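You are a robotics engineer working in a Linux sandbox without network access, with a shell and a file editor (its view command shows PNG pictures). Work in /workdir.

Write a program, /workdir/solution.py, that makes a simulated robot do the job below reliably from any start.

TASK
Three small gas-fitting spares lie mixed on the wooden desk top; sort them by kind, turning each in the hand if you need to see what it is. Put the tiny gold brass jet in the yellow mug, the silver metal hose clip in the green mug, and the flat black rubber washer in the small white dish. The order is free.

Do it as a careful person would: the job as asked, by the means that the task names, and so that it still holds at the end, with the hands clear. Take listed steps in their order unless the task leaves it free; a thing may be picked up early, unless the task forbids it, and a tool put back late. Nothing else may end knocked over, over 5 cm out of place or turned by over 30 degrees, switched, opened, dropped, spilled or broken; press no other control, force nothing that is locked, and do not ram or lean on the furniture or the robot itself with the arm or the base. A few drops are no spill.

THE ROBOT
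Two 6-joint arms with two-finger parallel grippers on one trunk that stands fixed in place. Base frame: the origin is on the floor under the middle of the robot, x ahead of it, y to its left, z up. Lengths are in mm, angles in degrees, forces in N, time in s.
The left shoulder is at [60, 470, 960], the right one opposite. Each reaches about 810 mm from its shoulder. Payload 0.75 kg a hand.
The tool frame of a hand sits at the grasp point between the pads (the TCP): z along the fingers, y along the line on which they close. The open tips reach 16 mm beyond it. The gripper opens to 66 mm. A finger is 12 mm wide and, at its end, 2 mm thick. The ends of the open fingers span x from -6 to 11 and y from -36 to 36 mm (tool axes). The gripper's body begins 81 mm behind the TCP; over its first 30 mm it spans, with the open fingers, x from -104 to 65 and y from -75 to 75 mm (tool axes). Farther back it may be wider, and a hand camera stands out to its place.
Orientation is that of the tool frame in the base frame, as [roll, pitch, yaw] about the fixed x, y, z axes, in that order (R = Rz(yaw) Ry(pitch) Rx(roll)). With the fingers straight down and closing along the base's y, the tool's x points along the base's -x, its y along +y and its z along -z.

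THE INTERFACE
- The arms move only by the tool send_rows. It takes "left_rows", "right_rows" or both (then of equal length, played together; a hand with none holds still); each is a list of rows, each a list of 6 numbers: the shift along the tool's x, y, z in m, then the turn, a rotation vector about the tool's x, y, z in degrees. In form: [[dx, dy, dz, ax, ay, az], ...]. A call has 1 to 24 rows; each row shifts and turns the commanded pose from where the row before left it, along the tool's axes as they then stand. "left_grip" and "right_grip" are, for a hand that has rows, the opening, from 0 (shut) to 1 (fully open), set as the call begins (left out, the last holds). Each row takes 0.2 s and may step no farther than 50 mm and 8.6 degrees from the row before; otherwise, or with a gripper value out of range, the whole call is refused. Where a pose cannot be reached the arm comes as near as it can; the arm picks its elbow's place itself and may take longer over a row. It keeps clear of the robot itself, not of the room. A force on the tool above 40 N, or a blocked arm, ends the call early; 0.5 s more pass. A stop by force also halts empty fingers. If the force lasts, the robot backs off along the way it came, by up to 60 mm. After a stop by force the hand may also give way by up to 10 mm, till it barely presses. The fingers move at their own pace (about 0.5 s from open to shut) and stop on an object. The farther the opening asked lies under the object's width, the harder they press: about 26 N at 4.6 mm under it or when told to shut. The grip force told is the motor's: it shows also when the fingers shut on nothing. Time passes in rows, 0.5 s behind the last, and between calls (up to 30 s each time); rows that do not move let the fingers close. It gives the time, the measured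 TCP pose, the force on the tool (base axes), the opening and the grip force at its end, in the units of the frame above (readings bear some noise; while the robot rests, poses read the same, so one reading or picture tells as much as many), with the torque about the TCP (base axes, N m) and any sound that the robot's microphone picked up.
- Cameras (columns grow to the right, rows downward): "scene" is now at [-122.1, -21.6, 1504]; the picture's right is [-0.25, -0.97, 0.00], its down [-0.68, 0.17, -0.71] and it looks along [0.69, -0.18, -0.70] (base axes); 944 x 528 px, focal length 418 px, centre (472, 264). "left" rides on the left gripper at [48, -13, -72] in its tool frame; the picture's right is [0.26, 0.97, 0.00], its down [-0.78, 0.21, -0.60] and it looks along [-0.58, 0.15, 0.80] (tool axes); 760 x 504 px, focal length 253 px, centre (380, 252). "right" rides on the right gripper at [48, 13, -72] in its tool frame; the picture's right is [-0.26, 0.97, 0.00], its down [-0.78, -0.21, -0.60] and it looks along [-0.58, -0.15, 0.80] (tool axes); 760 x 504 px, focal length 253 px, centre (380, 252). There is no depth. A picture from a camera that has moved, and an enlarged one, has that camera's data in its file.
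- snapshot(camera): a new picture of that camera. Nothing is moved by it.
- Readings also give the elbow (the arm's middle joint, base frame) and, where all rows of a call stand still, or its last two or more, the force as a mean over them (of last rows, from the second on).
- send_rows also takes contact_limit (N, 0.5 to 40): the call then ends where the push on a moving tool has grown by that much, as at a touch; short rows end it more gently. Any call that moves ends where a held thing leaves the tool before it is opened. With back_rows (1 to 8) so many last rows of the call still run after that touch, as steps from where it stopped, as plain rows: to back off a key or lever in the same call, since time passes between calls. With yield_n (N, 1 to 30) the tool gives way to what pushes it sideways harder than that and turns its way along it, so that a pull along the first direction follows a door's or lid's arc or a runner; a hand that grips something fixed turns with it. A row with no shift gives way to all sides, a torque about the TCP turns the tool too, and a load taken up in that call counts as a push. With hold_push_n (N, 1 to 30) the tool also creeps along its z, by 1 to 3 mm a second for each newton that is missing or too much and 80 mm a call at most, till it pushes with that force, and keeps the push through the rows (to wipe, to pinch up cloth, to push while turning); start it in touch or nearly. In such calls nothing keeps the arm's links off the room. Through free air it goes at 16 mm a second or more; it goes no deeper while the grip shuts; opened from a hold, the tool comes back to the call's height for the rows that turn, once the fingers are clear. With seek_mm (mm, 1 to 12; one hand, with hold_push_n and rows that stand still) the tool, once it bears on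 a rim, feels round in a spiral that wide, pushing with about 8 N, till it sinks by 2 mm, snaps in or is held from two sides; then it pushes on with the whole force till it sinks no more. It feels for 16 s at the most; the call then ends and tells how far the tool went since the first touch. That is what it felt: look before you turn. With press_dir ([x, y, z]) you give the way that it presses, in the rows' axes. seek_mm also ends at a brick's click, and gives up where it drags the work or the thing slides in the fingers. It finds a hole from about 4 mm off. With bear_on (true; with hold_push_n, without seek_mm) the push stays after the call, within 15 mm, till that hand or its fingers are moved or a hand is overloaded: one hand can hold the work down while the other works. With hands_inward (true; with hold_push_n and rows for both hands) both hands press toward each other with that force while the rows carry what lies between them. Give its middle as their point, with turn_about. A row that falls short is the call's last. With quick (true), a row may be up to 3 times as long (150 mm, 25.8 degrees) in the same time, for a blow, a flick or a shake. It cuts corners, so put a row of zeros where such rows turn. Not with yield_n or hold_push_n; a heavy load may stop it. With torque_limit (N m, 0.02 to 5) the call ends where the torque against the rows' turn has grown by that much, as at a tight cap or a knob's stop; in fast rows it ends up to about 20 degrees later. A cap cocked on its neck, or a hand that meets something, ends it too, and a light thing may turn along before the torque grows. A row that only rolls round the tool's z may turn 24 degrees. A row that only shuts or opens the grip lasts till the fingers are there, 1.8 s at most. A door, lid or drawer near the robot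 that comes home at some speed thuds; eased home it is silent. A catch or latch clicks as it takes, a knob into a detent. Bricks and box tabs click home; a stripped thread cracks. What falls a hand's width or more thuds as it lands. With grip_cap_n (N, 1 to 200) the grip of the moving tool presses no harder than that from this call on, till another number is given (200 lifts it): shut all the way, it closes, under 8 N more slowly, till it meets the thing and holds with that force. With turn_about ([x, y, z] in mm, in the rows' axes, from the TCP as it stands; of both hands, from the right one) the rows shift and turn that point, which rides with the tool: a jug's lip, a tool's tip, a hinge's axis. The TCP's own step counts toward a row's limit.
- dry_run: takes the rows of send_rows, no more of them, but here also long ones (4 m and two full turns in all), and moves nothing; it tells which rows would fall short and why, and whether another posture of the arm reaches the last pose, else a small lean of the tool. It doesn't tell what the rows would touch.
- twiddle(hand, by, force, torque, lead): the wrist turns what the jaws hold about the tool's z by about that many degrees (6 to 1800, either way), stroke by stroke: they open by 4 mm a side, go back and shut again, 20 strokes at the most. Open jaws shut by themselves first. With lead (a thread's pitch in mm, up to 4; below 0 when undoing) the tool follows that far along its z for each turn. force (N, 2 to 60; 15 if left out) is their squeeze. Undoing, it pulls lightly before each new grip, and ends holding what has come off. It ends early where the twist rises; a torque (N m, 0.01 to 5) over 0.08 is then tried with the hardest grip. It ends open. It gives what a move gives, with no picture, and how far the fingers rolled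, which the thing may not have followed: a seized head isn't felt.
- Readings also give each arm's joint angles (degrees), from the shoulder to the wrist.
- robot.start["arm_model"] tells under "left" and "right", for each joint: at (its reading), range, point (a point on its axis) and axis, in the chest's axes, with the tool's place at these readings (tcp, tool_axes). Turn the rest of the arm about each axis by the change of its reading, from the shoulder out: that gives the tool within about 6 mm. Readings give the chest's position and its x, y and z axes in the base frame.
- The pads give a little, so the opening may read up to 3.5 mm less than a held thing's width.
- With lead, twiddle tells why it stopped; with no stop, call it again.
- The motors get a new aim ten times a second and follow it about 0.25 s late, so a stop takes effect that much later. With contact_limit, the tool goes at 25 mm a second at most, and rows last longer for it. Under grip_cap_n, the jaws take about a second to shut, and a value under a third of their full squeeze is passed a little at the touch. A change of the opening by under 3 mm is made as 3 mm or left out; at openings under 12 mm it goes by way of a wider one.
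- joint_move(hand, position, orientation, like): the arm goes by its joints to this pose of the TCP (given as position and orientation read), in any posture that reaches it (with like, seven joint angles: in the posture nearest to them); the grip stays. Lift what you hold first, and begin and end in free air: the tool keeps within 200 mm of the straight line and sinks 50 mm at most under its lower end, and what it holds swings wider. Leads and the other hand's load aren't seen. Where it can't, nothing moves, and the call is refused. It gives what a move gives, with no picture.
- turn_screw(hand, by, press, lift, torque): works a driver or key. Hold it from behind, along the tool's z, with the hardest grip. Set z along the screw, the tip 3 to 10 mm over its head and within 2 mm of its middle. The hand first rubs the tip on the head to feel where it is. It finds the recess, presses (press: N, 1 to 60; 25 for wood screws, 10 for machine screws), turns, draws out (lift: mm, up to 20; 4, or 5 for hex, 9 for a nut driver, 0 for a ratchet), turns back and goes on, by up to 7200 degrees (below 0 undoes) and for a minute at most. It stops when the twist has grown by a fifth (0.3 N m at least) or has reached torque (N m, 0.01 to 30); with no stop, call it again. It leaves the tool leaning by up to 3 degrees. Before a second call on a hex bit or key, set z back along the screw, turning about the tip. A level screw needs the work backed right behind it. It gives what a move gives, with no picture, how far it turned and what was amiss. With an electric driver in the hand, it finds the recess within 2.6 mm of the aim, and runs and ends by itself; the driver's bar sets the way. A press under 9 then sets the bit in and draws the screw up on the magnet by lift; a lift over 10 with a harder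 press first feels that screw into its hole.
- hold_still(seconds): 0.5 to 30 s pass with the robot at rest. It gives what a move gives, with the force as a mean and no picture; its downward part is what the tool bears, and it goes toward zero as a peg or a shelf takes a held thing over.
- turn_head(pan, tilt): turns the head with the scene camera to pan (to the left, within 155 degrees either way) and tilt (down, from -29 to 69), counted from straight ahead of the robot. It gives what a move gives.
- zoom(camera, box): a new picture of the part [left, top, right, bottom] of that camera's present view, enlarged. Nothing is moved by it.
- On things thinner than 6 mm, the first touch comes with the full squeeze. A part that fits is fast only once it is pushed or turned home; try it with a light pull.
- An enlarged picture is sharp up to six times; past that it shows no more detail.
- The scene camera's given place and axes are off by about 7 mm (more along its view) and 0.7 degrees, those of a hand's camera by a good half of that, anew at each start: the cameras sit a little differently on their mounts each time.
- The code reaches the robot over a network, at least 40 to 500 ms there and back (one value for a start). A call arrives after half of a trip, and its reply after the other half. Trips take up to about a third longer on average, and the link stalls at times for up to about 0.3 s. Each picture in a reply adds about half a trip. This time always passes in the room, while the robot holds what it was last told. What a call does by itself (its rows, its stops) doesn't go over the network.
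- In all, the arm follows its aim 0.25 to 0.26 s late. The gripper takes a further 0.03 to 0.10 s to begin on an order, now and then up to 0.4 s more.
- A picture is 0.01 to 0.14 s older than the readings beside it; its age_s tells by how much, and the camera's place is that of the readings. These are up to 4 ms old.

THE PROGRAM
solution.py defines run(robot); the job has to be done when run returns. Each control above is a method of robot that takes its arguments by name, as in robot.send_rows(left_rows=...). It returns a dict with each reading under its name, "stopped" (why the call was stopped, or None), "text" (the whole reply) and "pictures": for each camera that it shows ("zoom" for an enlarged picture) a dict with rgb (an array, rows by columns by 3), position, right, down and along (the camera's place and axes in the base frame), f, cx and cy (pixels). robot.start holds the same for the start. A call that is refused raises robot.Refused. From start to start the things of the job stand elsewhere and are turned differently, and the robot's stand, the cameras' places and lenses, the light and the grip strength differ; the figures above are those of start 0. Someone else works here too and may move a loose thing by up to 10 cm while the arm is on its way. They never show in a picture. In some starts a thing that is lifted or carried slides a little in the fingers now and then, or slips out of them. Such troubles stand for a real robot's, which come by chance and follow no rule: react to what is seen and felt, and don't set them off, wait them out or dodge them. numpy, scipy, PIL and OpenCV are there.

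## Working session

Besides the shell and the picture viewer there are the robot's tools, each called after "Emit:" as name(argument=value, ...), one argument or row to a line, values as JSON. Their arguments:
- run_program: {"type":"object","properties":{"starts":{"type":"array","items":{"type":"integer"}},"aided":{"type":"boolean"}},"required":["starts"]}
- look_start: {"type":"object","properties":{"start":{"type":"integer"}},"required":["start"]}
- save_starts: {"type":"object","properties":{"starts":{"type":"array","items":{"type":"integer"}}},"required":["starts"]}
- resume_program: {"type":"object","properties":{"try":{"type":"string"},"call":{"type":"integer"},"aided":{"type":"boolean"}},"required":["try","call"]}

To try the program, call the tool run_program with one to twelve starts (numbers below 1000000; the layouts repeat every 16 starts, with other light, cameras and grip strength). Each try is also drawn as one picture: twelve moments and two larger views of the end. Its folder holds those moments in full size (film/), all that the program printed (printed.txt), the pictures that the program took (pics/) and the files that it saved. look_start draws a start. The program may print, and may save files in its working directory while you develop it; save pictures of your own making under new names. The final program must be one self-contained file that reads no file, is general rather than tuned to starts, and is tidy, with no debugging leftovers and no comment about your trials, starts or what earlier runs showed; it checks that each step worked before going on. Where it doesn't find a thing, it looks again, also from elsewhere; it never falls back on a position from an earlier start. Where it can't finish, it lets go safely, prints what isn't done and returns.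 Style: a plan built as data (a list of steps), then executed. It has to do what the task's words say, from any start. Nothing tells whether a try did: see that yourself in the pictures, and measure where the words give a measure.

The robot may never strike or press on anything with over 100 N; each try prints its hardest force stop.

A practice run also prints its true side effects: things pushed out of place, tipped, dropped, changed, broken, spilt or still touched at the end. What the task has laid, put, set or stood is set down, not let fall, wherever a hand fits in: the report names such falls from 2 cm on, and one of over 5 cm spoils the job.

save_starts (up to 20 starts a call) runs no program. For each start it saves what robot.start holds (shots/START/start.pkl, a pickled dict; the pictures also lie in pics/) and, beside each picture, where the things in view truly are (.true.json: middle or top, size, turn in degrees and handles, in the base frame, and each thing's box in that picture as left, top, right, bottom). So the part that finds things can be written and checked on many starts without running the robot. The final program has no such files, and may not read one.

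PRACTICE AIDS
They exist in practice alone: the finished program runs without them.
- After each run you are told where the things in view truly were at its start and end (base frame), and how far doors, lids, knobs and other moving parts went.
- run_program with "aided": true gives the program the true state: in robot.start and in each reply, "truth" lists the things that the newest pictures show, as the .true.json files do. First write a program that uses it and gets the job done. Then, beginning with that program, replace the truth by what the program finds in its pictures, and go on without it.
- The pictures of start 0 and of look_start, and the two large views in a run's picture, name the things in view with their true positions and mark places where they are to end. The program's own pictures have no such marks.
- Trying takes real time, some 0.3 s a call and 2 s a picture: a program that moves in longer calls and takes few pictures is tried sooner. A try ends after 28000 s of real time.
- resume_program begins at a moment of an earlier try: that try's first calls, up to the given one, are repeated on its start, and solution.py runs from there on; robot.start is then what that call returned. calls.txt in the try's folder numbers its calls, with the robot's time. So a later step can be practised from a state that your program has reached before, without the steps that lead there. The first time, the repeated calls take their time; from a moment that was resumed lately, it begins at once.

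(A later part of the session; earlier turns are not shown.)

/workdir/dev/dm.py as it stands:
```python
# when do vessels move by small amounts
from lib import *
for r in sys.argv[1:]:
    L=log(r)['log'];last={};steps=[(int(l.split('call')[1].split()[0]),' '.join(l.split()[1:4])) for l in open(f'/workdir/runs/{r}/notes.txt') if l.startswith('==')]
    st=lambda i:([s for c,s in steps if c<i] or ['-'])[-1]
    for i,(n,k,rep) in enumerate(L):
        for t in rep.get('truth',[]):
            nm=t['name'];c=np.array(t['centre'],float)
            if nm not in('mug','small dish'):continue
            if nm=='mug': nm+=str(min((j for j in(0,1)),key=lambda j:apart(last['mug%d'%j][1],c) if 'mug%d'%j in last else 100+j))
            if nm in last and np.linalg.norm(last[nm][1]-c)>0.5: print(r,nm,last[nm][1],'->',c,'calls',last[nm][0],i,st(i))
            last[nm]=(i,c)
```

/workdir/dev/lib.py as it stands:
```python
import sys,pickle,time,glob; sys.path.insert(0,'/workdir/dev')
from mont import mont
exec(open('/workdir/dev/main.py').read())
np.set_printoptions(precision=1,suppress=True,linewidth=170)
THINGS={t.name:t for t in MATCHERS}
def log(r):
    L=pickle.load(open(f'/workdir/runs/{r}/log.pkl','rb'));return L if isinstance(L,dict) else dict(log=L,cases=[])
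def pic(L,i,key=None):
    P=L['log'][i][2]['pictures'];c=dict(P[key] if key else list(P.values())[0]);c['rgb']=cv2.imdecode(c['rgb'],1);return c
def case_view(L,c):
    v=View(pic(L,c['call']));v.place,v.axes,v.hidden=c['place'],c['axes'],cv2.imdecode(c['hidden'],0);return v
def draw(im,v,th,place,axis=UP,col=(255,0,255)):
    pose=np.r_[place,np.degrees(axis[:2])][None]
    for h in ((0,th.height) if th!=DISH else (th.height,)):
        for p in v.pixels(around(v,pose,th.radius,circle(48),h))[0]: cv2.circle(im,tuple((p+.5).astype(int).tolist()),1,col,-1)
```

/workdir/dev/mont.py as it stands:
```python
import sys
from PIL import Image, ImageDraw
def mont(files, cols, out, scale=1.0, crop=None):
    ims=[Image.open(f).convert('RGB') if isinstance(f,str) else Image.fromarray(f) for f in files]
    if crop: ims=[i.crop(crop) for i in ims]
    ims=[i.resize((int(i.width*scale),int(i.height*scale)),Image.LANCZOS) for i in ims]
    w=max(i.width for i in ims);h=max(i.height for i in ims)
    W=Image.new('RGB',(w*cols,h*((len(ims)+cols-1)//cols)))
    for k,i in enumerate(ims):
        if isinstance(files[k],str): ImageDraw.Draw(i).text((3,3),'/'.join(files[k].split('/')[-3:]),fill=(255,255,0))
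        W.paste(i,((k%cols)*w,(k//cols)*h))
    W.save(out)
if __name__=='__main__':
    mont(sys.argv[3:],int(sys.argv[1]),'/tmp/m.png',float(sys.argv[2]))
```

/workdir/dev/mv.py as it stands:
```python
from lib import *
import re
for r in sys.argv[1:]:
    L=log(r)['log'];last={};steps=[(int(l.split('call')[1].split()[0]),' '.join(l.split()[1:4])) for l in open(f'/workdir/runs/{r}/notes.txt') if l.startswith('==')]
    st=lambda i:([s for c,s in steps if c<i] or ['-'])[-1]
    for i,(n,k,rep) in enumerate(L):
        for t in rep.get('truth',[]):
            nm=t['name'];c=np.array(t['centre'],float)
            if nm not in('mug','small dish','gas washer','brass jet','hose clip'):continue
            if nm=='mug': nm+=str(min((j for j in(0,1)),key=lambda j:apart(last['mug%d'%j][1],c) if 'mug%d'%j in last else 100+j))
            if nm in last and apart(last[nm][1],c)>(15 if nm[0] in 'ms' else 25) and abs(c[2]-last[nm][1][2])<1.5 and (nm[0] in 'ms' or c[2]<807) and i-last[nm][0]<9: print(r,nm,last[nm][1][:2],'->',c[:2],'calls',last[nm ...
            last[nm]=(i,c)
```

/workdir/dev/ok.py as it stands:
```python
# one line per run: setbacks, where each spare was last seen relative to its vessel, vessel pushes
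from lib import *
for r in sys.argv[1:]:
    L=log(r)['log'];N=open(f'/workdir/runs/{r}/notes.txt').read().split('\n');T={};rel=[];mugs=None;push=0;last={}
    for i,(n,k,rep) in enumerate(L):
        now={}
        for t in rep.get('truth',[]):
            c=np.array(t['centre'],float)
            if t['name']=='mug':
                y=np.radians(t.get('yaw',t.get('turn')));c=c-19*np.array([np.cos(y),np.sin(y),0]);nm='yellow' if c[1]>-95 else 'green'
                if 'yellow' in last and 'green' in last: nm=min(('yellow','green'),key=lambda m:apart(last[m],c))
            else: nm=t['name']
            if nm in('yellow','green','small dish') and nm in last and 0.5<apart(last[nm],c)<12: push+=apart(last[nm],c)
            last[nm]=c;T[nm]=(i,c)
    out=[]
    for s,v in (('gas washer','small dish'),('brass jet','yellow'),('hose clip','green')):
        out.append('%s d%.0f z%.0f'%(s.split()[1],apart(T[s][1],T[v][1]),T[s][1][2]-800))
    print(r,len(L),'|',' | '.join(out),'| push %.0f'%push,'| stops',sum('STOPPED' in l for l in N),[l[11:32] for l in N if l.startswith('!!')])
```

```bash
cd /workdir; cat src/d_arm.py; cat dev/wrap.py; cat dev/sm.sh
```

```text
# ---------------------------------------------------------------- moving

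Pose = namedtuple('Pose', 'tip turn')


def posture(azimuth, lean):
    """Fingers down, leaning out toward the azimuth, closing along a level line; the camera is on the near side."""
    return rotation([0, 0, azimuth]) @ rotation([0, -lean, 0]) @ np.diag([-1.0, 1.0, -1.0])


def lean_of(pose):
    return float(np.degrees(np.arccos(min(1.0, -pose.turn[2, 2]))))


def azimuth_of(pose):
    return float(np.degrees(np.arctan2(-pose.turn[0, 1], pose.turn[1, 1])))


def eased(path, pace):
    """Poses along a path, one for each row, easing in and out; pace is the greatest step."""
    tips, turns = np.array([pose.tip for pose in path]), Rotation.from_matrix([pose.turn for pose in path])
    angles = np.degrees((turns[1:] * turns[:-1].inv()).magnitude())
    marks = np.r_[0, np.cumsum(np.maximum(np.linalg.norm(np.diff(tips, axis=0), axis=1), 5 * angles) + 1e-3)]
    ways = marks[-1] * np.sin(np.linspace(0, np.pi / 2, int(1.5 * marks[-1] / pace) + 3)[1:]) ** 2
    points = np.stack([np.interp(ways, marks, line) for line in tips.T], -1)
    return [Pose(*pose) for pose in zip(points, Slerp(marks, turns)(ways).as_matrix())]


def placed(points, pose):
    """Tool-frame points in the base frame."""
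    return pose.tip + (points - TIP) @ pose.turn.T


def zoom_on(robot, camera, pixels, size):
    """The most enlarged picture that holds these pixels."""
    size = np.array(size, float)
    low, high = np.clip(pixels.min(0), 0, size), np.clip(pixels.max(0), 0, size)
    half = size / 2 * np.clip(((high - low) / size).max(), 1 / 6, 1)
    middle = np.clip((low + high) / 2, half, size - half)
    box = [int(round(value)) for value in np.r_[middle - half, middle + half]]
    return View(robot.zoom(camera=camera, box=box)['pictures']['zoom'])


class Arm:
    """Drives one arm joint by joint, so that each joint's friction can be allowed for."""

    JOINTS = [0, 1, 3, 4, 5, 6]
    # How far each joint's command leads it while it turns down (first row) or up; refined with every move.
    LEAD = np.array([[-0.15, -2.5, -0.8, -0.2, -0.5, -0.2], [0.15, -0.2, 0.3, 0.2, 0.3, 0.2]])
    REACH = 574.0    # of the wrist; farther out, the joints' friction reads as a large force
    STRAIGHTEST_ELBOW = 20.0
    OPENING = 66.0

    def __init__(self, robot, side):
        self.robot, self.side = robot, side
        model, chest = robot.start['arm_model'][side], np.array(robot.start['chest position'])
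        self.axes, self.zero, self.range = (np.array(model[key])[self.JOINTS] for key in ('axis', 'at', 'range'))
        self.range[2, 0] = self.STRAIGHTEST_ELBOW
        self.pivots = np.array(model['point'])[self.JOINTS] + chest
        self.shoulder = self.pivots[1]
        turn = np.array(model['tool_axes']).T
        self.home = Pose(model['tcp'] + chest + turn @ TIP, Rotation.from_matrix(turn).as_matrix())
        self.lead = self.LEAD.copy()
        self.load = None
        self.twist, self.sightlines = np.eye(3), []    # the twist turns the hand as it is read into the true one
        self.read(robot.start)
        self.command, self.in_step = self.joints, False
        self.lens = View(robot.start['pictures'][side])
        self.lens.place = TIP + (self.lens.place - self.pose.tip) @ self.pose.turn
        self.lens.axes = self.lens.axes @ self.pose.turn
        self.lens_error, self.lens_match = np.zeros(3), 0.0

    def forward(self, joints):
        """The hand's pose at these joint angles, and how it changes with each of them."""
        turn, shift, axes, pivots = np.eye(3), np.zeros(3), [], []
        for axis, pivot, angle in zip(self.axes, self.pivots, joints - self.zero):
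            axes.append(turn @ axis)
            pivots.append(turn @ pivot + shift)
            swing = rotation(axes[-1] * angle)
            turn, shift = swing @ turn, swing @ (shift - pivots[-1]) + pivots[-1]
        tip = turn @ self.home.tip + shift
        slopes = np.hstack([np.radians(np.cross(axes, tip - pivots)), axes]).T
        return Pose(tip, turn @ self.home.turn), slopes

    def solve(self, pose, joints):
        pose = self.untwisted(pose)
        for _ in range(20):
            reached, slopes = self.forward(joints)
            error = np.r_[pose.tip - reached.tip, rotation_vector(pose.turn @ reached.turn.T)]
            if np.abs(error).max() < 0.01:
                break
            step = np.linalg.solve(slopes.T @ slopes + 1e-4 * np.eye(6), slopes.T @ error)
            joints = np.clip(joints + step / max(1, np.abs(step).max() / 15), *self.range.T)
        return joints

    def read(self, reply):
        turn = Rotation.from_euler('xyz', reply[self.side + '_orientation'], degrees=True).as_matrix()
        self.pose = Pose(reply[self.side + '_position'] + turn @ TIP, self.twist @ turn)
        self.gap = reply[self.side + '_finger_gap']
        self.joints = self.solve(self.pose, np.array(reply[self.side + '_joint angles'])[self.JOINTS])

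    def untwisted(self, pose):
        return Pose(pose.tip, self.twist.T @ pose.turn)

    def set_twist(self, twist):
        self.pose, self.twist = Pose(self.pose.tip, twist @ self.untwisted(self.pose).turn), twist

    def triangulate(self, point, level):
        """Add a sighting of a fixed point. The hand's true turn is the one at which all sightlines meet."""
        eye = self.lens.place + self.lens_error - TIP
        ray = unit((point - self.pose.tip) @ self.pose.turn - eye)
        self.sightlines.append((*self.untwisted(self.pose), ray))

        def misses(guess):
            sights = [(guess[3:] - tip) @ rotation(guess[:3]) @ turn - eye for tip, turn, _ in self.sightlines]
            angles = np.cross(unit(np.array(sights)), [line[2] for line in self.sightlines])
            return np.r_[angles.ravel() / 0.004, guess[:3] / 3, (guess[5] - level) / 4]

        best = least_squares(misses, np.r_[0, 0, 0, point]).x
        self.set_twist(rotation(best[:3]))
        return best[3:]

    def azimuth(self, place):
        return float(np.degrees(np.arctan2(place[1] - self.shoulder[1], place[0] - self.shoulder[0])))

    def reaches(self, pose):
        return np.linalg.norm(placed(WRIST, self.untwisted(pose)) - self.shoulder) < self.REACH

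    def least_lean(self, tip, azimuth=None, lean=0.0):
        """The hand has to lean outward to get to far places."""
        azimuth = self.azimuth(tip) if azimuth is None else azimuth
        while lean < 65 and not self.reaches(Pose(tip, posture(azimuth, lean))):
            lean += 1
        return lean

    def pose_at(self, tip, lean, azimuth=None):
        azimuth = self.azimuth(tip) if azimuth is None else azimuth
        return Pose(tip, posture(azimuth, self.least_lean(tip, azimuth, lean)))

    def rows_to(self, command):
        old, new = self.forward(self.command)[0], self.forward(command)[0]
        shift, turn = (placed(0, new) - placed(0, old)) @ old.turn, rotation_vector(old.turn.T @ new.turn)
        if np.linalg.norm(shift) > 45 or np.linalg.norm(turn) > 8:
            return self.rows_to((self.command + command) / 2) + self.rows_to(command)
        self.command = command
        return [np.r_[shift / 1000, turn].tolist()]

    def send(self, rows, opening=None, squeeze=FULL_SQUEEZE):
        grip = {} if opening is None else {self.side + '_grip': float(np.clip(opening / self.OPENING, 0, 1)),
                                           'grip_cap_n': squeeze}
        for first in range(0, len(rows), 24):
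            reply = self.robot.send_rows(**{self.side + '_rows': rows[first:first + 24]}, **grip)
            self.read(reply)
            if reply['stopped']:
                self.command, self.in_step = self.joints, False
            if self.load is not None and self.gap < EMPTY_GAP:
                self.load = None
                raise Setback('it slipped out of the fingers')
            if reply['stopped']:
                raise Stop('the arm was stopped')

    def follow(self, path, pace, opening=None):
        """Move through free air. A stop there comes from the joints' friction, which a slower try lessens."""
        for pace in (pace, pace / 2, pace / 4):
            try:
                return self.glide(path, pace, opening, learn=True)
            except Stop:
                path = path[int(np.argmin([np.linalg.norm(pose.tip - self.pose.tip) for pose in path])):]
        raise Setback('the arm was stopped')

    def move(self, pose, pace=35.0, opening=None):
        self.follow([pose], pace, opening)

    def glide(self, path, pace, opening=None, learn=False):
        start = self.joints
        goal, aim, way, lead, rows = start, start, np.zeros(6), self.command - start, []
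        for pose in eased([self.pose] + path, pace):
            goal = self.solve(pose, goal)
            turning = (np.abs(goal - aim) > 0.05) | (way * (goal - aim) > 0)
            way, aim = np.where(turning, np.sign(goal - aim), way), np.where(turning, goal, aim)
            lead = np.select([way < 0, way > 0], self.lead, lead)
            rows += self.rows_to(aim + lead)
        self.send(rows + [[0.0] * 6], opening)
        if learn and self.in_step and pace <= 30 and len(path) == 1:
            self.learn(way, self.joints - start)

    def learn(self, way, moved):
        lead = self.command - self.joints
        for row, sign in enumerate((-1, 1)):
            shown = (way == sign) & ((np.abs(moved) > 0.1) | (sign * (lead - self.lead[row]) > 0))
            self.lead[row] += 0.8 * shown * (lead - self.lead[row])
        leeway = 0.8 + 0.4 * (self.LEAD[1] - self.LEAD[0])
        self.lead = np.clip(self.lead, self.LEAD - leeway, self.LEAD + leeway)

    def settle(self, pose, within, pace=12.0):
        for _ in range(4):
            self.move(pose, pace)
            if np.linalg.norm(self.pose.tip - pose.tip) < within:
                return

    def lifted(self, pose, height):
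        return self.pose_at(np.r_[pose.tip[:2], height], lean_of(pose), azimuth_of(pose))

    def rise_to(self, height, pace=25.0):
        if self.pose.tip[2] < height:
            self.move(self.lifted(self.pose, height), pace)

    def touch_down(self, pose, surface, press=0.0):
        """Sink from a pose in short steps until the hand stays behind; then aim only press under the surface."""
        tip = pose.tip
        while tip[2] > surface - 25:
            before, tip = self.pose.tip[2], tip - 3.5 * UP
            self.glide([Pose(tip, pose.turn)], 4.0)
            if self.pose.tip[2] - tip[2] > 5.5 and before - self.pose.tip[2] < 1.2:
                self.glide([Pose(np.r_[tip[:2], self.pose.tip[2] - press], pose.turn)], 4.0)
                return self.pose.tip[2]
        raise Setback('no surface was felt')

    def open_to(self, opening, squeeze=FULL_SQUEEZE):
        self.load = None
        self.send([[0.0] * 6] * 2, opening, squeeze)

    def park(self):
        """Out of the head camera's view and clear of the other arm."""
        self.set_twist(np.eye(3))
        self.sightlines = []
        pose = self.pose_at(self.shoulder + [200, -0.28 * self.shoulder[1], 115], 0)
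        if np.linalg.norm(self.pose.tip - pose.tip) > 40:
            self.move(pose, 36.0)
        if not self.in_step:
            joints = self.solve(pose, self.joints)
            angles = Rotation.from_matrix(pose.turn).as_euler('xyz', degrees=True)
            self.read(self.robot.joint_move(hand=self.side, position=placed(0, pose).tolist(),
                                            orientation=angles.tolist(), like=np.insert(joints, 2, 0).tolist()))
            self.command, self.in_step = joints, True

    def look(self, points=None):
        """A picture from the hand with the fingers masked: wide, or enlarged to hold these points and the tips."""
        fingers = [finger(self.gap, sign, [0, 18, 45]) for sign in (-1, 1)]
        if points is None:
            view = View(self.robot.snapshot(camera=self.side)['pictures'][self.side])
        else:
            ends = np.vstack([part[:2].reshape(-1, 3) for part in fingers])
            local = np.vstack([TIP + (points - self.pose.tip) @ self.pose.turn, ends]) - self.lens_error
            view = zoom_on(self.robot, self.side, self.lens.pixels(local), self.lens.hidden.shape[::-1])
        view.place, view.axes = placed(self.lens.place, self.pose), self.lens.axes @ self.pose.turn.T
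        if points is not None and self.load is None:
            error, match = camera_error(view, placed(0, self.pose), self.pose.turn, self.gap)
            if match > max(self.lens_match, 0.4):
                self.lens_error, self.lens_match = error, match
        view.place = view.place + self.pose.turn @ self.lens_error
        for part, sign in zip(fingers, (-1, 1)):
            view.hide(placed(part.reshape(-1, 3), self.pose), 0.4)
            view.hide(placed(block([-25, 23], sign * (self.gap / 2 + np.array([4, 27])), [-29, -54]), self.pose), 0.4)
        if self.load is not None:
            view.hide(placed(self.load, self.pose), 1.0)
        return view




# ================= DEV INSTRUMENTATION =================
import pickle as _pk, time as _tm, traceback as _tb
np.set_printoptions(precision=1, suppress=True, linewidth=170)
_LOG, _NOTES, _CASES = [], [], []
def _note(*a): _NOTES.append(' '.join(str(x) for x in a))
class _Rec:
    def __init__(s, robot): s._r = robot; s.start = robot.start; s.Refused = robot.Refused; s.n = 0; s.t = 0; _LOG.append(('start', {}, s._pack(robot.start)))
    def _pack(s, r):
        r = dict(r); r['pictures'] = {k: dict(c, rgb=cv2.imencode('.png', c['rgb'])[1]) for k, c in (r.get('pictures') or {}).items()}
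        return r
    def __getattr__(s, name):
        f = getattr(s._r, name)
        def call(**k):
            r = f(**k); s.n += 1; s.t = r.get('time_s', s.t); _LOG.append((name, k, s._pack(r)))
            if r.get('stopped'): _note('  STOPPED', r['stopped'][:70])
            if 'heard' in r['text']: _note('  ', r['text'][r['text'].index('heard'):][:40].replace('\n', ' '))
            if r.get('pictures'): _note('  [pic call %d %s]' % (len(_LOG) - 1, name))
            return r
        return call
_glide = Arm.glide
def _m(s, path, pace, opening=None, learn=False):
    p0 = s.pose.tip; pose = path[-1]
    if len(path) > 1: _note('  PATH', ' '.join('%d,%d,%d' % tuple(p.tip - 800 * UP) for p in path[::2]))
    _glide(s, path, pace, opening, learn)
    _note('  move#%d' % (len(_LOG) - 1), s.side[0], 'to', pose.tip, 'd', pose.tip - p0, 'off', s.pose.tip - pose.tip, 'rot', rotation_vector(s.pose.turn @ pose.turn.T), 'gap', s.gap, 'F', np.array(_LOG[-1][2][s.side + '_ft_force']), 'lag', np.array2string(s.command - s.joints, precision=2))
Arm.glide = _m
_search = search
def search(view, thing, places, step):
    r = _search(view, thing, places, step)
    _CASES.append(dict(call=max([i for i, l in enumerate(_LOG) if l[2]['pictures']] + [0]), thing=thing.name, place=view.place, axes=view.axes, hidden=cv2.imencode('.png', view.hidden)[1], low=places.min(0), high=places.max(0), step=step, found=r.place, match=r.match))
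    _note('  search', thing.name, r.place, '%.2f' % r.match); return r
_measure = measure
def measure(view, thing, place, tilt=4.0):
    r = _measure(view, thing, place, tilt); _note('  measure', thing.name, r.place, np.degrees(r.axis[:2]), '%.2f' % r.match); return r
_tri = Arm.triangulate
def _t(s, point, level):
    r = _tri(s, point, level); _note('  twist', rotation_vector(s.twist), 'point', r); return r
Arm.triangulate = _t
_td = Arm.touch_down
def _t2(s, pose, lowest, press=0.0):
    r = _td(s, pose, lowest, press); _note('  TOUCH %.1f' % r); return r
Arm.touch_down = _t2
_ca = Desk.changed_area
def _c3(s, view):
    r = _ca(s, view); _note('  CHANGE %d' % r); return r
Desk.changed_area = _c3
_ce = camera_error
def camera_error(*a):
    r = _ce(*a); _note('  lens', r[0], '%.2f' % r[1]); return r
_cg = choose_grasp
def choose_grasp(desk, arms, spare, failed, nudge):
    g = _cg(desk, arms, spare, failed, nudge)
    if g is None: _note('  GRASP none, nudge', nudge); return g
    P = np.array([placed(hand_points(HANDLING[spare].opening), grasp_pose(desk.places[spare], g, h)) for h in (0, 18, 38, 62, 90)])
    _note('  GRASP', g.arm.side, 'swivel %.0f lean %.0f knee %d clear %.1f' % (g.azimuth - g.arm.azimuth(desk.places[spare]), g.lean, g.knee, desk.clearance(P, desk.room(spare, True))), 'handles', [int(np.degrees(np.arctan2(h[1], h[0]))) for h in desk.handles.values()]); return g
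_cr = choose_release
def choose_release(desk, arm, vessel):
    e, d = _cr(desk, arm, vessel); _note('  RELEASE lean %.0f' % np.degrees(np.arccos(-d.turn[2, 2])), 'entry', e.tip - desk.places[vessel], 'deep', d.tip - desk.places[vessel]); return e, d
def _traced(f):
    def g(sorter, spare):
        _note('==', f.__name__, spare.name if spare else '- -', 'call', len(_LOG) - 1, 't', sorter.robot.t)
        try: return f(sorter, spare)
        except Setback as e: _note('!! SETBACK', e); raise
    return g
PLAN = [Step(_traced(a), s) for a, s in PLAN]
_run = run
def run(robot):
    rec = _Rec(robot); t = _tm.process_time()
    try: _run(rec)
    except Exception: print(_tb.format_exc()[-900:])
    print('calls', rec.n, 'pics', sum(bool(l[2]['pictures']) for l in _LOG), 'cpu %.0f' % (_tm.process_time() - t))
    _pk.dump(dict(log=_LOG, cases=_CASES), open('log.pkl', 'wb')); open('notes.txt', 'w').write('\n'.join(_NOTES) + '\n')
#!/bin/sh
# short summary of a run's notes
grep -E "==|!!|GRASP|RELEASE|STOPPED|heard|measure|search" runs/$1/notes.txt | awk '/^==/{printf "\n%s %s(%s):",$2,$4,$6; next} /search/{gsub(/[\[\]]/,"");printf " %s %s",$3,$NF; next} {printf " {%s}",$0}' | sed 's/  */ /g'
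```

```bash
cd /workdir/dev; python3 ok.py $(ls ../runs | grep ^028_); python3 dm.py $(ls ../runs | grep ^028_); python3 mv.py $(ls ../runs | grep ^028_)
```

```text
028_start176 185 | washer d1 z5 | jet d14 z12 | clip d14 z11 | push 0 | stops 0 ['the hand camera does ', 'it was put down for t']
028_start177 210 | washer d6 z14 | jet d13 z12 | clip d3 z11 | push 0 | stops 1 ['it slipped out of the']
028_start183 172 | washer d1 z5 | jet d19 z14 | clip d19 z11 | push 0 | stops 0 ['the hand had no room ', 'the hand had no room ', 'the hand had no room ', 'the hand had no room ']
028_start185 158 | washer d4 z5 | jet d9 z13 | clip d15 z11 | push 0 | stops 0 ['the hand camera does ']
028_start187 194 | washer d0 z5 | jet d22 z12 | clip d14 z11 | push 0 | stops 0 ['the hand had no room ', 'the hand had no room ', 'the hand had no room ', 'the hand had no room ']
028_start189 125 | washer d2 z5 | jet d3 z13 | clip d24 z11 | push 0 | stops 0 []
028_start190 131 | washer d4 z5 | jet d6 z12 | clip d10 z11 | push 1 | stops 0 []
028_start191 153 | washer d5 z5 | jet d18 z12 | clip d9 z11 | push 0 | stops 0 ['the hand camera does ', 'the hand camera does ']
028_start205 136 | washer d1 z5 | jet d18 z14 | clip d23 z11 | push 0 | stops 0 ['something on the desk']
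028_start221 125 | washer d0 z5 | jet d9 z13 | clip d11 z11 | push 1 | stops 0 []
028_start183 small dish [560.  70. 818.] -> [534.  71. 819.] calls 139 140 locate rubber washer
028_start183 small dish [534.  71. 819.] -> [534.  71. 818.] calls 140 141 locate rubber washer
028_start187 small dish [589.  61. 818.] -> [568.  66. 818.] calls 155 156 locate rubber washer
028_start190 small dish [593.  67. 818.] -> [592.  66. 818.] calls 42 43 put rubber washer
028_start205 mug1 [ 598. -150.  847.] -> [ 568. -142.  847.] calls 48 49 approach brass jet
028_start221 small dish [498.  70. 818.] -> [497.  70. 818.] calls 42 43 put rubber washer
028_start176 gas washer [418.   3.] -> [479.  -6.] calls 17 18 approach rubber washer | approach rubber washer
028_start183 gas washer [561.  70.] -> [535.  71.] calls 139 140 locate rubber washer | locate rubber washer
028_start183 small dish [560.  70.] -> [534.  71.] calls 139 140 locate rubber washer | locate rubber washer
028_start187 small dish [589.  61.] -> [568.  66.] calls 155 156 locate rubber washer | locate rubber washer
028_start205 mug1 [ 598. -150.] -> [ 568. -142.] calls 48 49 locate brass jet | approach brass jet
```

```bash
cd /workdir; dev/sm.sh 028_start183 | tail -22; echo; grep -n -E "search rubber|== " runs/028_start183/notes.txt | tail -60
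```

```text
inspect -(128): dish 0.54 mug 0.52 mug 0.60 washer 0.82 jet 0.13 clip 0.31
tidy -(131):
free_hands washer(131):
locate washer(131): dish 0.54 mug 0.52 mug 0.60 washer 0.82 jet 0.14 clip 0.45 dish 0.32 dish 0.82 { GRASP none, nudge -2} dish 0.94 dish 0.66 {!! SETBACK the hand had no room to take it}
inspect -(142): dish 0.53 mug 0.53 mug 0.60 washer 0.82 jet 0.13 clip 0.39
tidy -(145):
free_hands washer(145):
locate washer(145): dish 0.54 mug 0.52 mug 0.61 washer 0.82 jet 0.14 clip 0.33 dish 0.36 dish 0.45 dish 0.82 { GRASP none, nudge 14.0} {!! SETBACK the hand had no room to take it}
inspect -(149): dish 0.53 mug 0.52 mug 0.60 washer 0.82 jet 0.13 clip 0.38
tidy -(150):
free_hands washer(150):
locate washer(150): dish 0.52 mug 0.52 mug 0.60 washer 0.82 jet 0.11 clip 0.35 dish 0.32 dish 0.44 dish 0.82 { GRASP none, nudge 14.0} {!! SETBACK the hand had no room to take it}
inspect -(154): dish 0.53 mug 0.53 mug 0.60 washer 0.82 jet 0.11 clip 0.32
tidy -(155):
free_hands washer(155):
locate washer(155): dish 0.53 mug 0.53 mug 0.60 washer 0.82 jet 0.15 clip 0.32 dish 0.33 dish 0.44 dish 0.82 { GRASP none, nudge 14.0} {!! SETBACK the hand had no room to take it}
inspect -(159): dish 0.52 mug 0.53 mug 0.60 washer 0.34 jet 0.15 clip 0.30
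tidy -(160):
free_hands washer(160):
locate washer(160): dish 0.52 mug 0.52 mug 0.60 washer 0.32 jet 0.14 clip 0.41 dish 0.32 washer 0.08 dish 0.73 washer 0.42 washer 0.36 washer 0.08 washer 0.45 washer 0.41 dish 0.94 washer 0.94
inspect -(169): dish 0.53 mug 0.52 mug 0.60 washer 0.33 jet 0.13 clip 0.42
tidy -(171):
159:== carry brass jet call 75 t 100.6
170:== put brass jet call 78 t 106.7
180:== confirm brass jet call 86 t 119.7
181:== free_hands hose clip call 87 t 121.0
184:== locate hose clip call 89 t 127.5
189:  search rubber washer [583.   62.7 800. ] 0.82
192:  search rubber washer [ 517.2 -103.3  800. ] 0.00
194:== approach hose clip call 90 t 127.5
199:  search rubber washer [502.3 -82.5 800. ] 0.34
203:  search rubber washer [ 517.1 -103.9  800. ] 0.00
208:  search rubber washer [504.8 -79.4 800. ] 0.23
216:  search rubber washer [501.6 -76.6 800. ] 0.23
224:  search rubber washer [498.1 -86.5 799.8] 0.00
232:  search rubber washer [493.  -87.  806.1] 0.00
236:== land hose clip call 105 t 146.0
251:  search rubber washer [494.7 -87.2 802.9] 0.00
252:== grip hose clip call 116 t 162.1
255:== carry hose clip call 118 t 164.4
266:== put hose clip call 121 t 169.7
274:== confirm hose clip call 127 t 180.8
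275:== inspect - - call 128 t 182.1
282:  search rubber washer [583.   62.7 800. ] 0.82
285:== tidy - - call 131 t 188.3
286:== free_hands rubber washer call 131 t 188.3
287:== locate rubber washer call 131 t 188.3
292:  search rubber washer [583.   62.9 800. ] 0.82
311:== inspect - - call 142 t 212.3
318:  search rubber washer [555.7  63.7 800. ] 0.82
321:== tidy - - call 145 t 218.2
322:== free_hands rubber washer call 145 t 218.2
323:== locate rubber washer call 145 t 218.2
328:  search rubber washer [555.8  63.6 800. ] 0.82
339:== inspect - - call 149 t 218.2
344:  search rubber washer [555.7  63.7 800. ] 0.82
347:== tidy - - call 150 t 218.2
348:== free_hands rubber washer call 150 t 218.2
349:== locate rubber washer call 150 t 218.2
354:  search rubber washer [555.8  63.6 800. ] 0.82
365:== inspect - - call 154 t 218.2
370:  search rubber washer [555.8  63.6 800. ] 0.82
373:== tidy - - call 155 t 218.2
374:== free_hands rubber washer call 155 t 218.2
375:== locate rubber washer call 155 t 218.2
380:  search rubber washer [555.9  63.6 800. ] 0.82
391:== inspect - - call 159 t 218.2
396:  search rubber washer [708.8 152.1 800. ] 0.34
399:== tidy - - call 160 t 218.2
400:== free_hands rubber washer call 160 t 218.2
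401:== locate rubber washer call 160 t 218.2
406:  search rubber washer [705.9 151.5 800. ] 0.32
411:  search rubber washer [ 589.5 -186.6  800. ] 0.08
414:  search rubber washer [557.8 134.6 800. ] 0.42
416:  search rubber washer [554.9 134.5 800. ] 0.36
418:  search rubber washer [596.8 -69.7 800. ] 0.08
420:  search rubber washer [556.5 134.5 800. ] 0.45
422:  search rubber washer [558.5 134.8 800. ] 0.41
427:  search rubber washer [533.3  66.1 805.5] 0.94
428:== inspect - - call 169 t 250.8
434:  search rubber washer [709.1 152.1 800. ] 0.33
437:== tidy - - call 171 t 255.7
```

```bash
cd /workdir; dev/sm.sh 028_start187 | tail -22; echo; grep -n -E "search rubber|== " runs/028_start187/notes.txt | tail -40; cat dev/lib.py; cat dev/cs.py; cat dev/pics.py
```

```text
inspect -(137): dish 0.66 mug 0.59 mug 0.61 washer 0.82 jet 0.28 clip 0.40
tidy -(140):
free_hands washer(140):
locate washer(140): dish 0.66 mug 0.59 mug 0.62 washer 0.82 jet 0.32 clip 0.39 dish 0.43 dish 0.14 dish 0.17 dish 0.34 dish 0.27 dish 0.46 mug 0.00 mug 0.00 dish 0.95 { GRASP none, nudge -2} dish 0.94 dish 0.93 {!! SETBACK the hand had no room to take it}
inspect -(158): dish 0.69 mug 0.59 mug 0.62 washer 0.83 jet 0.27 clip 0.38
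tidy -(161):
free_hands washer(161):
locate washer(161): dish 0.68 mug 0.58 mug 0.61 washer 0.83 jet 0.33 clip 0.33 dish 0.43 dish 0.33 dish 0.17 dish 0.34 dish 0.70 { GRASP none, nudge 14.0} {!! SETBACK the hand had no room to take it}
inspect -(167): dish 0.69 mug 0.59 mug 0.62 washer 0.82 jet 0.28 clip 0.41
tidy -(168):
free_hands washer(168):
locate washer(168): dish 0.69 mug 0.58 mug 0.62 washer 0.82 jet 0.33 clip 0.36 dish 0.42 dish 0.33 dish 0.15 dish 0.34 dish 0.71 { GRASP none, nudge 14.0} {!! SETBACK the hand had no room to take it}
inspect -(174): dish 0.68 mug 0.58 mug 0.61 washer 0.82 jet 0.28 clip 0.45
tidy -(175):
free_hands washer(175):
locate washer(175): dish 0.68 mug 0.58 mug 0.62 washer 0.83 jet 0.33 clip 0.42 dish 0.43 dish 0.19 dish 0.16 dish 0.34 dish 0.71 { GRASP none, nudge 14.0} {!! SETBACK the hand had no room to take it}
inspect -(181): dish 0.69 mug 0.59 mug 0.62 washer 0.35 jet 0.28 clip 0.40
tidy -(182):
free_hands washer(182):
locate washer(182): dish 0.69 mug 0.59 mug 0.62 washer 0.32 jet 0.31 clip 0.37 dish 0.42 washer 0.02 dish 0.34 washer 0.23 dish 0.18 washer 0.27 dish 0.34 washer 0.11 dish 0.71 washer 0.27 washer 0.46 dish 0.96 washer 0.95
inspect -(191): dish 0.68 mug 0.59 mug 0.62 washer 0.33 jet 0.28 clip 0.33
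tidy -(193):
290:== inspect - - call 137 t 193.8
297:  search rubber washer [596.9  55.3 800. ] 0.82
300:== tidy - - call 140 t 200.1
301:== free_hands rubber washer call 140 t 200.1
302:== locate rubber washer call 140 t 200.1
307:  search rubber washer [597.6  55.3 800. ] 0.82
340:== inspect - - call 158 t 236.2
347:  search rubber washer [575.5  60.6 800. ] 0.83
350:== tidy - - call 161 t 242.3
351:== free_hands rubber washer call 161 t 242.3
352:== locate rubber washer call 161 t 242.3
357:  search rubber washer [575.6  60.6 800. ] 0.83
372:== inspect - - call 167 t 242.3
377:  search rubber washer [575.5  60.5 800. ] 0.82
380:== tidy - - call 168 t 242.3
381:== free_hands rubber washer call 168 t 242.3
382:== locate rubber washer call 168 t 242.3
387:  search rubber washer [575.5  60.6 800. ] 0.82
402:== inspect - - call 174 t 242.3
407:  search rubber washer [575.5  60.6 800. ] 0.82
410:== tidy - - call 175 t 242.3
411:== free_hands rubber washer call 175 t 242.3
412:== locate rubber washer call 175 t 242.3
417:  search rubber washer [575.5  60.6 800. ] 0.83
432:== inspect - - call 181 t 242.3
437:  search rubber washer [563.4  21.7 800. ] 0.35
440:== tidy - - call 182 t 242.3
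441:== free_hands rubber washer call 182 t 242.3
442:== locate rubber washer call 182 t 242.3
447:  search rubber washer [563.3  21.7 800. ] 0.32
452:  search rubber washer [ 590.1 -232.9  800. ] 0.02
455:  search rubber washer [564.1  21.2 800. ] 0.23
458:  search rubber washer [562.9  22.5 800. ] 0.27
461:  search rubber washer [ 617.9 -168.4  800. ] 0.11
464:  search rubber washer [736.2  92.1 800. ] 0.27
466:  search rubber washer [598.7 136.1 800. ] 0.46
471:  search rubber washer [567.1  68.  805.5] 0.95
472:== inspect - - call 191 t 276.9
478:  search rubber washer [563.3  21.7 800. ] 0.33
481:== tidy - - call 193 t 281.9
import sys,pickle,time,glob; sys.path.insert(0,'/workdir/dev')
from mont import mont
exec(open('/workdir/dev/main.py').read())
np.set_printoptions(precision=1,suppress=True,linewidth=170)
THINGS={t.name:t for t in MATCHERS}
def log(r):
    L=pickle.load(open(f'/workdir/runs/{r}/log.pkl','rb'));return L if isinstance(L,dict) else dict(log=L,cases=[])
def pic(L,i,key=None):
    P=L['log'][i][2]['pictures'];c=dict(P[key] if key else list(P.values())[0]);c['rgb']=cv2.imdecode(c['rgb'],1);return c
def case_view(L,c):
    v=View(pic(L,c['call']));v.place,v.axes,v.hidden=c['place'],c['axes'],cv2.imdecode(c['hidden'],0);return v
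def draw(im,v,th,place,axis=UP,col=(255,0,255)):
    pose=np.r_[place,np.degrees(axis[:2])][None]
    for h in ((0,th.height) if th!=DISH else (th.height,)):
        for p in v.pixels(around(v,pose,th.radius,circle(48),h))[0]: cv2.circle(im,tuple((p+.5).astype(int).tolist()),1,col,-1)
from lib import *
L=log(sys.argv[1]);ims=[]
for i in map(int,sys.argv[4:]):
    cs=[c for c in L['cases'] if c['call']==i];v=case_view(L,cs[-1]);im=np.clip(255*(v.rgb/255)**0.7,0,255).astype(np.uint8)
    cv2.drawContours(im,cv2.findContours(v.hidden,cv2.RETR_LIST,cv2.CHAIN_APPROX_NONE)[0],-1,(0,255,255),1)
    for c in cs:
        if c['found'] is not None: draw(im,v,THINGS[c['thing']],c['found'])
    cv2.putText(im,'%d %.2f'%(i,cs[-1]['match']),(5,30),0,1,(255,255,0),2);ims.append(im)
mont(ims,int(sys.argv[2]),'/tmp/m.png',float(sys.argv[3]))
import sys,pickle,cv2; sys.path.insert(0,'/workdir/dev')
from mont import mont
L=pickle.load(open(f'/workdir/runs/{sys.argv[1]}/log.pkl','rb'))
if isinstance(L,dict): L=L['log']
ims=[cv2.imdecode(list(L[int(i)][2]['pictures'].values())[0]['rgb'],1) for i in sys.argv[4:]]
mont(ims,int(sys.argv[2]),'/tmp/m.png',float(sys.argv[3]))
```

```bash
cd /workdir; grep -E "pic call" runs/028_start183/notes.txt | tr -d '\n' | sed 's/  */ /g'; echo; grep -E "search white" runs/028_start183/notes.txt | head -30; echo; grep -E "search white" runs/028_start187/notes.txt | head -14; grep -E "pic call" runs/028_start187/notes.txt | tr -d '\n' | sed 's/  */ /g'
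```

```text
 [pic call 6 snapshot] [pic call 7 zoom] [pic call 8 zoom] [pic call 9 zoom] [pic call 11 zoom] [pic call 12 zoom] [pic call 14 zoom] [pic call 15 zoom] [pic call 17 zoom] [pic call 18 zoom] [pic call 20 zoom] [pic call 21 zoom] [pic call 23 zoom] [pic call 24 zoom] [pic call 32 zoom] [pic call 33 zoom] [pic call 36 zoom] [pic call 38 snapshot] [pic call 40 snapshot] [pic call 45 zoom] [pic call 48 zoom] [pic call 50 zoom] [pic call 51 zoom] [pic call 53 zoom] [pic call 54 zoom] [pic call 56 zoom] [pic call 57 zoom] [pic call 59 zoom] [pic call 60 zoom] [pic call 62 zoom] [pic call 63 zoom] [pic call 73 zoom] [pic call 74 zoom] [pic call 76 zoom] [pic call 78 snapshot] [pic call 82 snapshot] [pic call 90 zoom] [pic call 92 zoom] [pic call 93 zoom] [pic call 95 zoom] [pic call 96 zoom] [pic call 98 zoom] [pic call 99 zoom] [pic call 101 zoom] [pic call 102 zoom] [pic call 104 zoom] [pic call 105 zoom] [pic call 116 zoom] [pic call 117 zoom] [pic call 119 zoom] [pic call 121 snapshot] [pic call 123 snapshot] [pic call 131 zoom] [pic call 132 zoom] [pic call 133 zoom] [pic call 134 zoom] [pic call 136 snapshot] [pic call 138 snapshot] [pic call 145 zoom] [pic call 146 zoom] [pic call 147 zoom] [pic call 148 zoom] [pic call 149 zoom] [pic call 150 zoom] [pic call 151 zoom] [pic call 152 zoom] [pic call 153 zoom] [pic call 154 zoom] [pic call 155 zoom] [pic call 156 zoom] [pic call 157 zoom] [pic call 158 zoom] [pic call 159 zoom] [pic call 160 zoom] [pic call 161 zoom] [pic call 162 zoom] [pic call 163 zoom] [pic call 164 zoom] [pic call 165 zoom] [pic call 166 zoom] [pic call 167 zoom] [pic call 169 zoom] [pic call 171 zoom]
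  search white dish [586.4  64.1 800. ] 0.56
  search white dish [ 523.6 -276.3  800. ] 0.31
  search white dish [581.9  64.1 800. ] 0.84
  search white dish [510.9 265.6 801.4] 0.37
  search white dish [560.7  68.8 801.4] 0.87
  search white dish [560.5  69.5 804. ] 0.90
  search white dish [586.3  64.1 800. ] 0.55
  search white dish [565.4  80.7 800.9] 0.55
  search white dish [586.3  64.1 800. ] 0.55
  search white dish [563.6  80.2 802.9] 0.55
  search white dish [586.3  64.  800. ] 0.54
  search white dish [586.3  64.1 800. ] 0.54
  search white dish [ 523.6 -276.3  800. ] 0.32
  search white dish [581.7  63.7 800. ] 0.82
  search white dish [558.5  65.3 800. ] 0.94
  search white dish [560.   68.6 800. ] 0.66
  search white dish [558.7  64.7 800. ] 0.53
  search white dish [558.6  64.8 800. ] 0.54
  search white dish [ 548.2 -281.9  800. ] 0.36
  search white dish [ 519.5 -277.7  800. ] 0.45
  search white dish [555.4  65.1 800. ] 0.82
  search white dish [558.6  64.8 800. ] 0.53
  search white dish [558.6  64.8 800. ] 0.52
  search white dish [ 508.1 -335.2  800. ] 0.32
  search white dish [ 519.4 -278.2  800. ] 0.44
  search white dish [555.4  65.1 800. ] 0.82
  search white dish [558.7  64.7 800. ] 0.53
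  search white dish [558.8  64.7 800. ] 0.53
  search white dish [ 555.6 -284.4  800. ] 0.33
  search white dish [ 519.4 -278.3  800. ] 0.44

  search white dish [601.9  56.3 800. ] 0.67
  search white dish [ 546.  -321.8  800. ] 0.42
  search white dish [ 558.5 -261.8  800. ] 0.14
  search white dish [376.2 307.7 800. ] 0.19
  search white dish [ 566.5 -275.1  800. ] 0.34
  search white dish [602.   56.2 800. ] 0.72
  search white dish [593.7  57.9 800.9] 0.44
  search white dish [588.5  64.  800.9] 0.89
  search white dish [588.3  63.8 801.4] 0.87
  search white dish [601.9  56.1 800. ] 0.66
  search white dish [589.5  67.  800.9] 0.67
  search white dish [601.9  56.2 800. ] 0.66
  search white dish [ 708.6 -169.2  801.4] 0.72
  search white dish [601.9  56.2 800. ] 0.66
 [pic call 6 snapshot] [pic call 7 zoom] [pic call 8 zoom] [pic call 9 zoom] [pic call 10 zoom] [pic call 11 zoom] [pic call 12 zoom] [pic call 14 zoom] [pic call 15 zoom] [pic call 18 zoom] [pic call 19 zoom] [pic call 21 zoom] [pic call 22 zoom] [pic call 24 zoom] [pic call 25 zoom] [pic call 27 zoom] [pic call 28 zoom] [pic call 36 zoom] [pic call 37 zoom] [pic call 40 zoom] [pic call 42 snapshot] [pic call 44 snapshot] [pic call 49 zoom] [pic call 52 zoom] [pic call 54 zoom] [pic call 55 zoom] [pic call 58 zoom] [pic call 59 zoom] [pic call 61 zoom] [pic call 62 zoom] [pic call 64 zoom] [pic call 65 zoom] [pic call 67 zoom] [pic call 68 zoom] [pic call 78 zoom] [pic call 86 zoom] [pic call 87 zoom] [pic call 89 zoom] [pic call 91 snapshot] [pic call 93 snapshot] [pic call 101 zoom] [pic call 103 zoom] [pic call 104 zoom] [pic call 106 zoom] [pic call 107 zoom] [pic call 109 zoom] [pic call 110 zoom] [pic call 112 zoom] [pic call 113 zoom] [pic call 115 zoom] [pic call 116 zoom] [pic call 125 zoom]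 [pic call 126 zoom] [pic call 128 zoom] [pic call 130 snapshot] [pic call 132 snapshot] [pic call 140 zoom] [pic call 141 zoom] [pic call 142 zoom] [pic call 143 zoom] [pic call 144 zoom] [pic call 145 zoom] [pic call 146 zoom] [pic call 147 zoom] [pic call 149 snapshot] [pic call 152 snapshot] [pic call 154 snapshot] [pic call 161 zoom] [pic call 162 zoom] [pic call 163 zoom] [pic call 164 zoom] [pic call 165 zoom] [pic call 166 zoom] [pic call 167 zoom] [pic call 168 zoom] [pic call 169 zoom] [pic call 170 zoom] [pic call 171 zoom] [pic call 172 zoom] [pic call 173 zoom] [pic call 174 zoom] [pic call 175 zoom] [pic call 176 zoom] [pic call 177 zoom] [pic call 178 zoom] [pic call 179 zoom] [pic call 180 zoom] [pic call 181 zoom] [pic call 182 zoom] [pic call 183 zoom] [pic call 184 zoom] [pic call 185 zoom] [pic call 186 zoom] [pic call 187 zoom] [pic call 188 zoom] [pic call 189 zoom] [pic call 191 zoom] [pic call 193 zoom]
```

```bash
cd /workdir/dev; python3 pics.py 028_start183 2 0.9 131 133; cp /tmp/m.png /tmp/m1.png; python3 pics.py 028_start187 2 0.9 140 147; python3 -c "
import cv2,numpy as np
a,b=cv2.imread('/tmp/m1.png'),cv2.imread('/tmp/m.png');print(a.shape,b.shape)
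w=min(a.shape[1],b.shape[1]);cv2.imwrite('/tmp/m2.png',np.vstack([a[:,:w],b[:,:w]]))"
```

```text
(475, 1698, 3) (475, 1698, 3)
```

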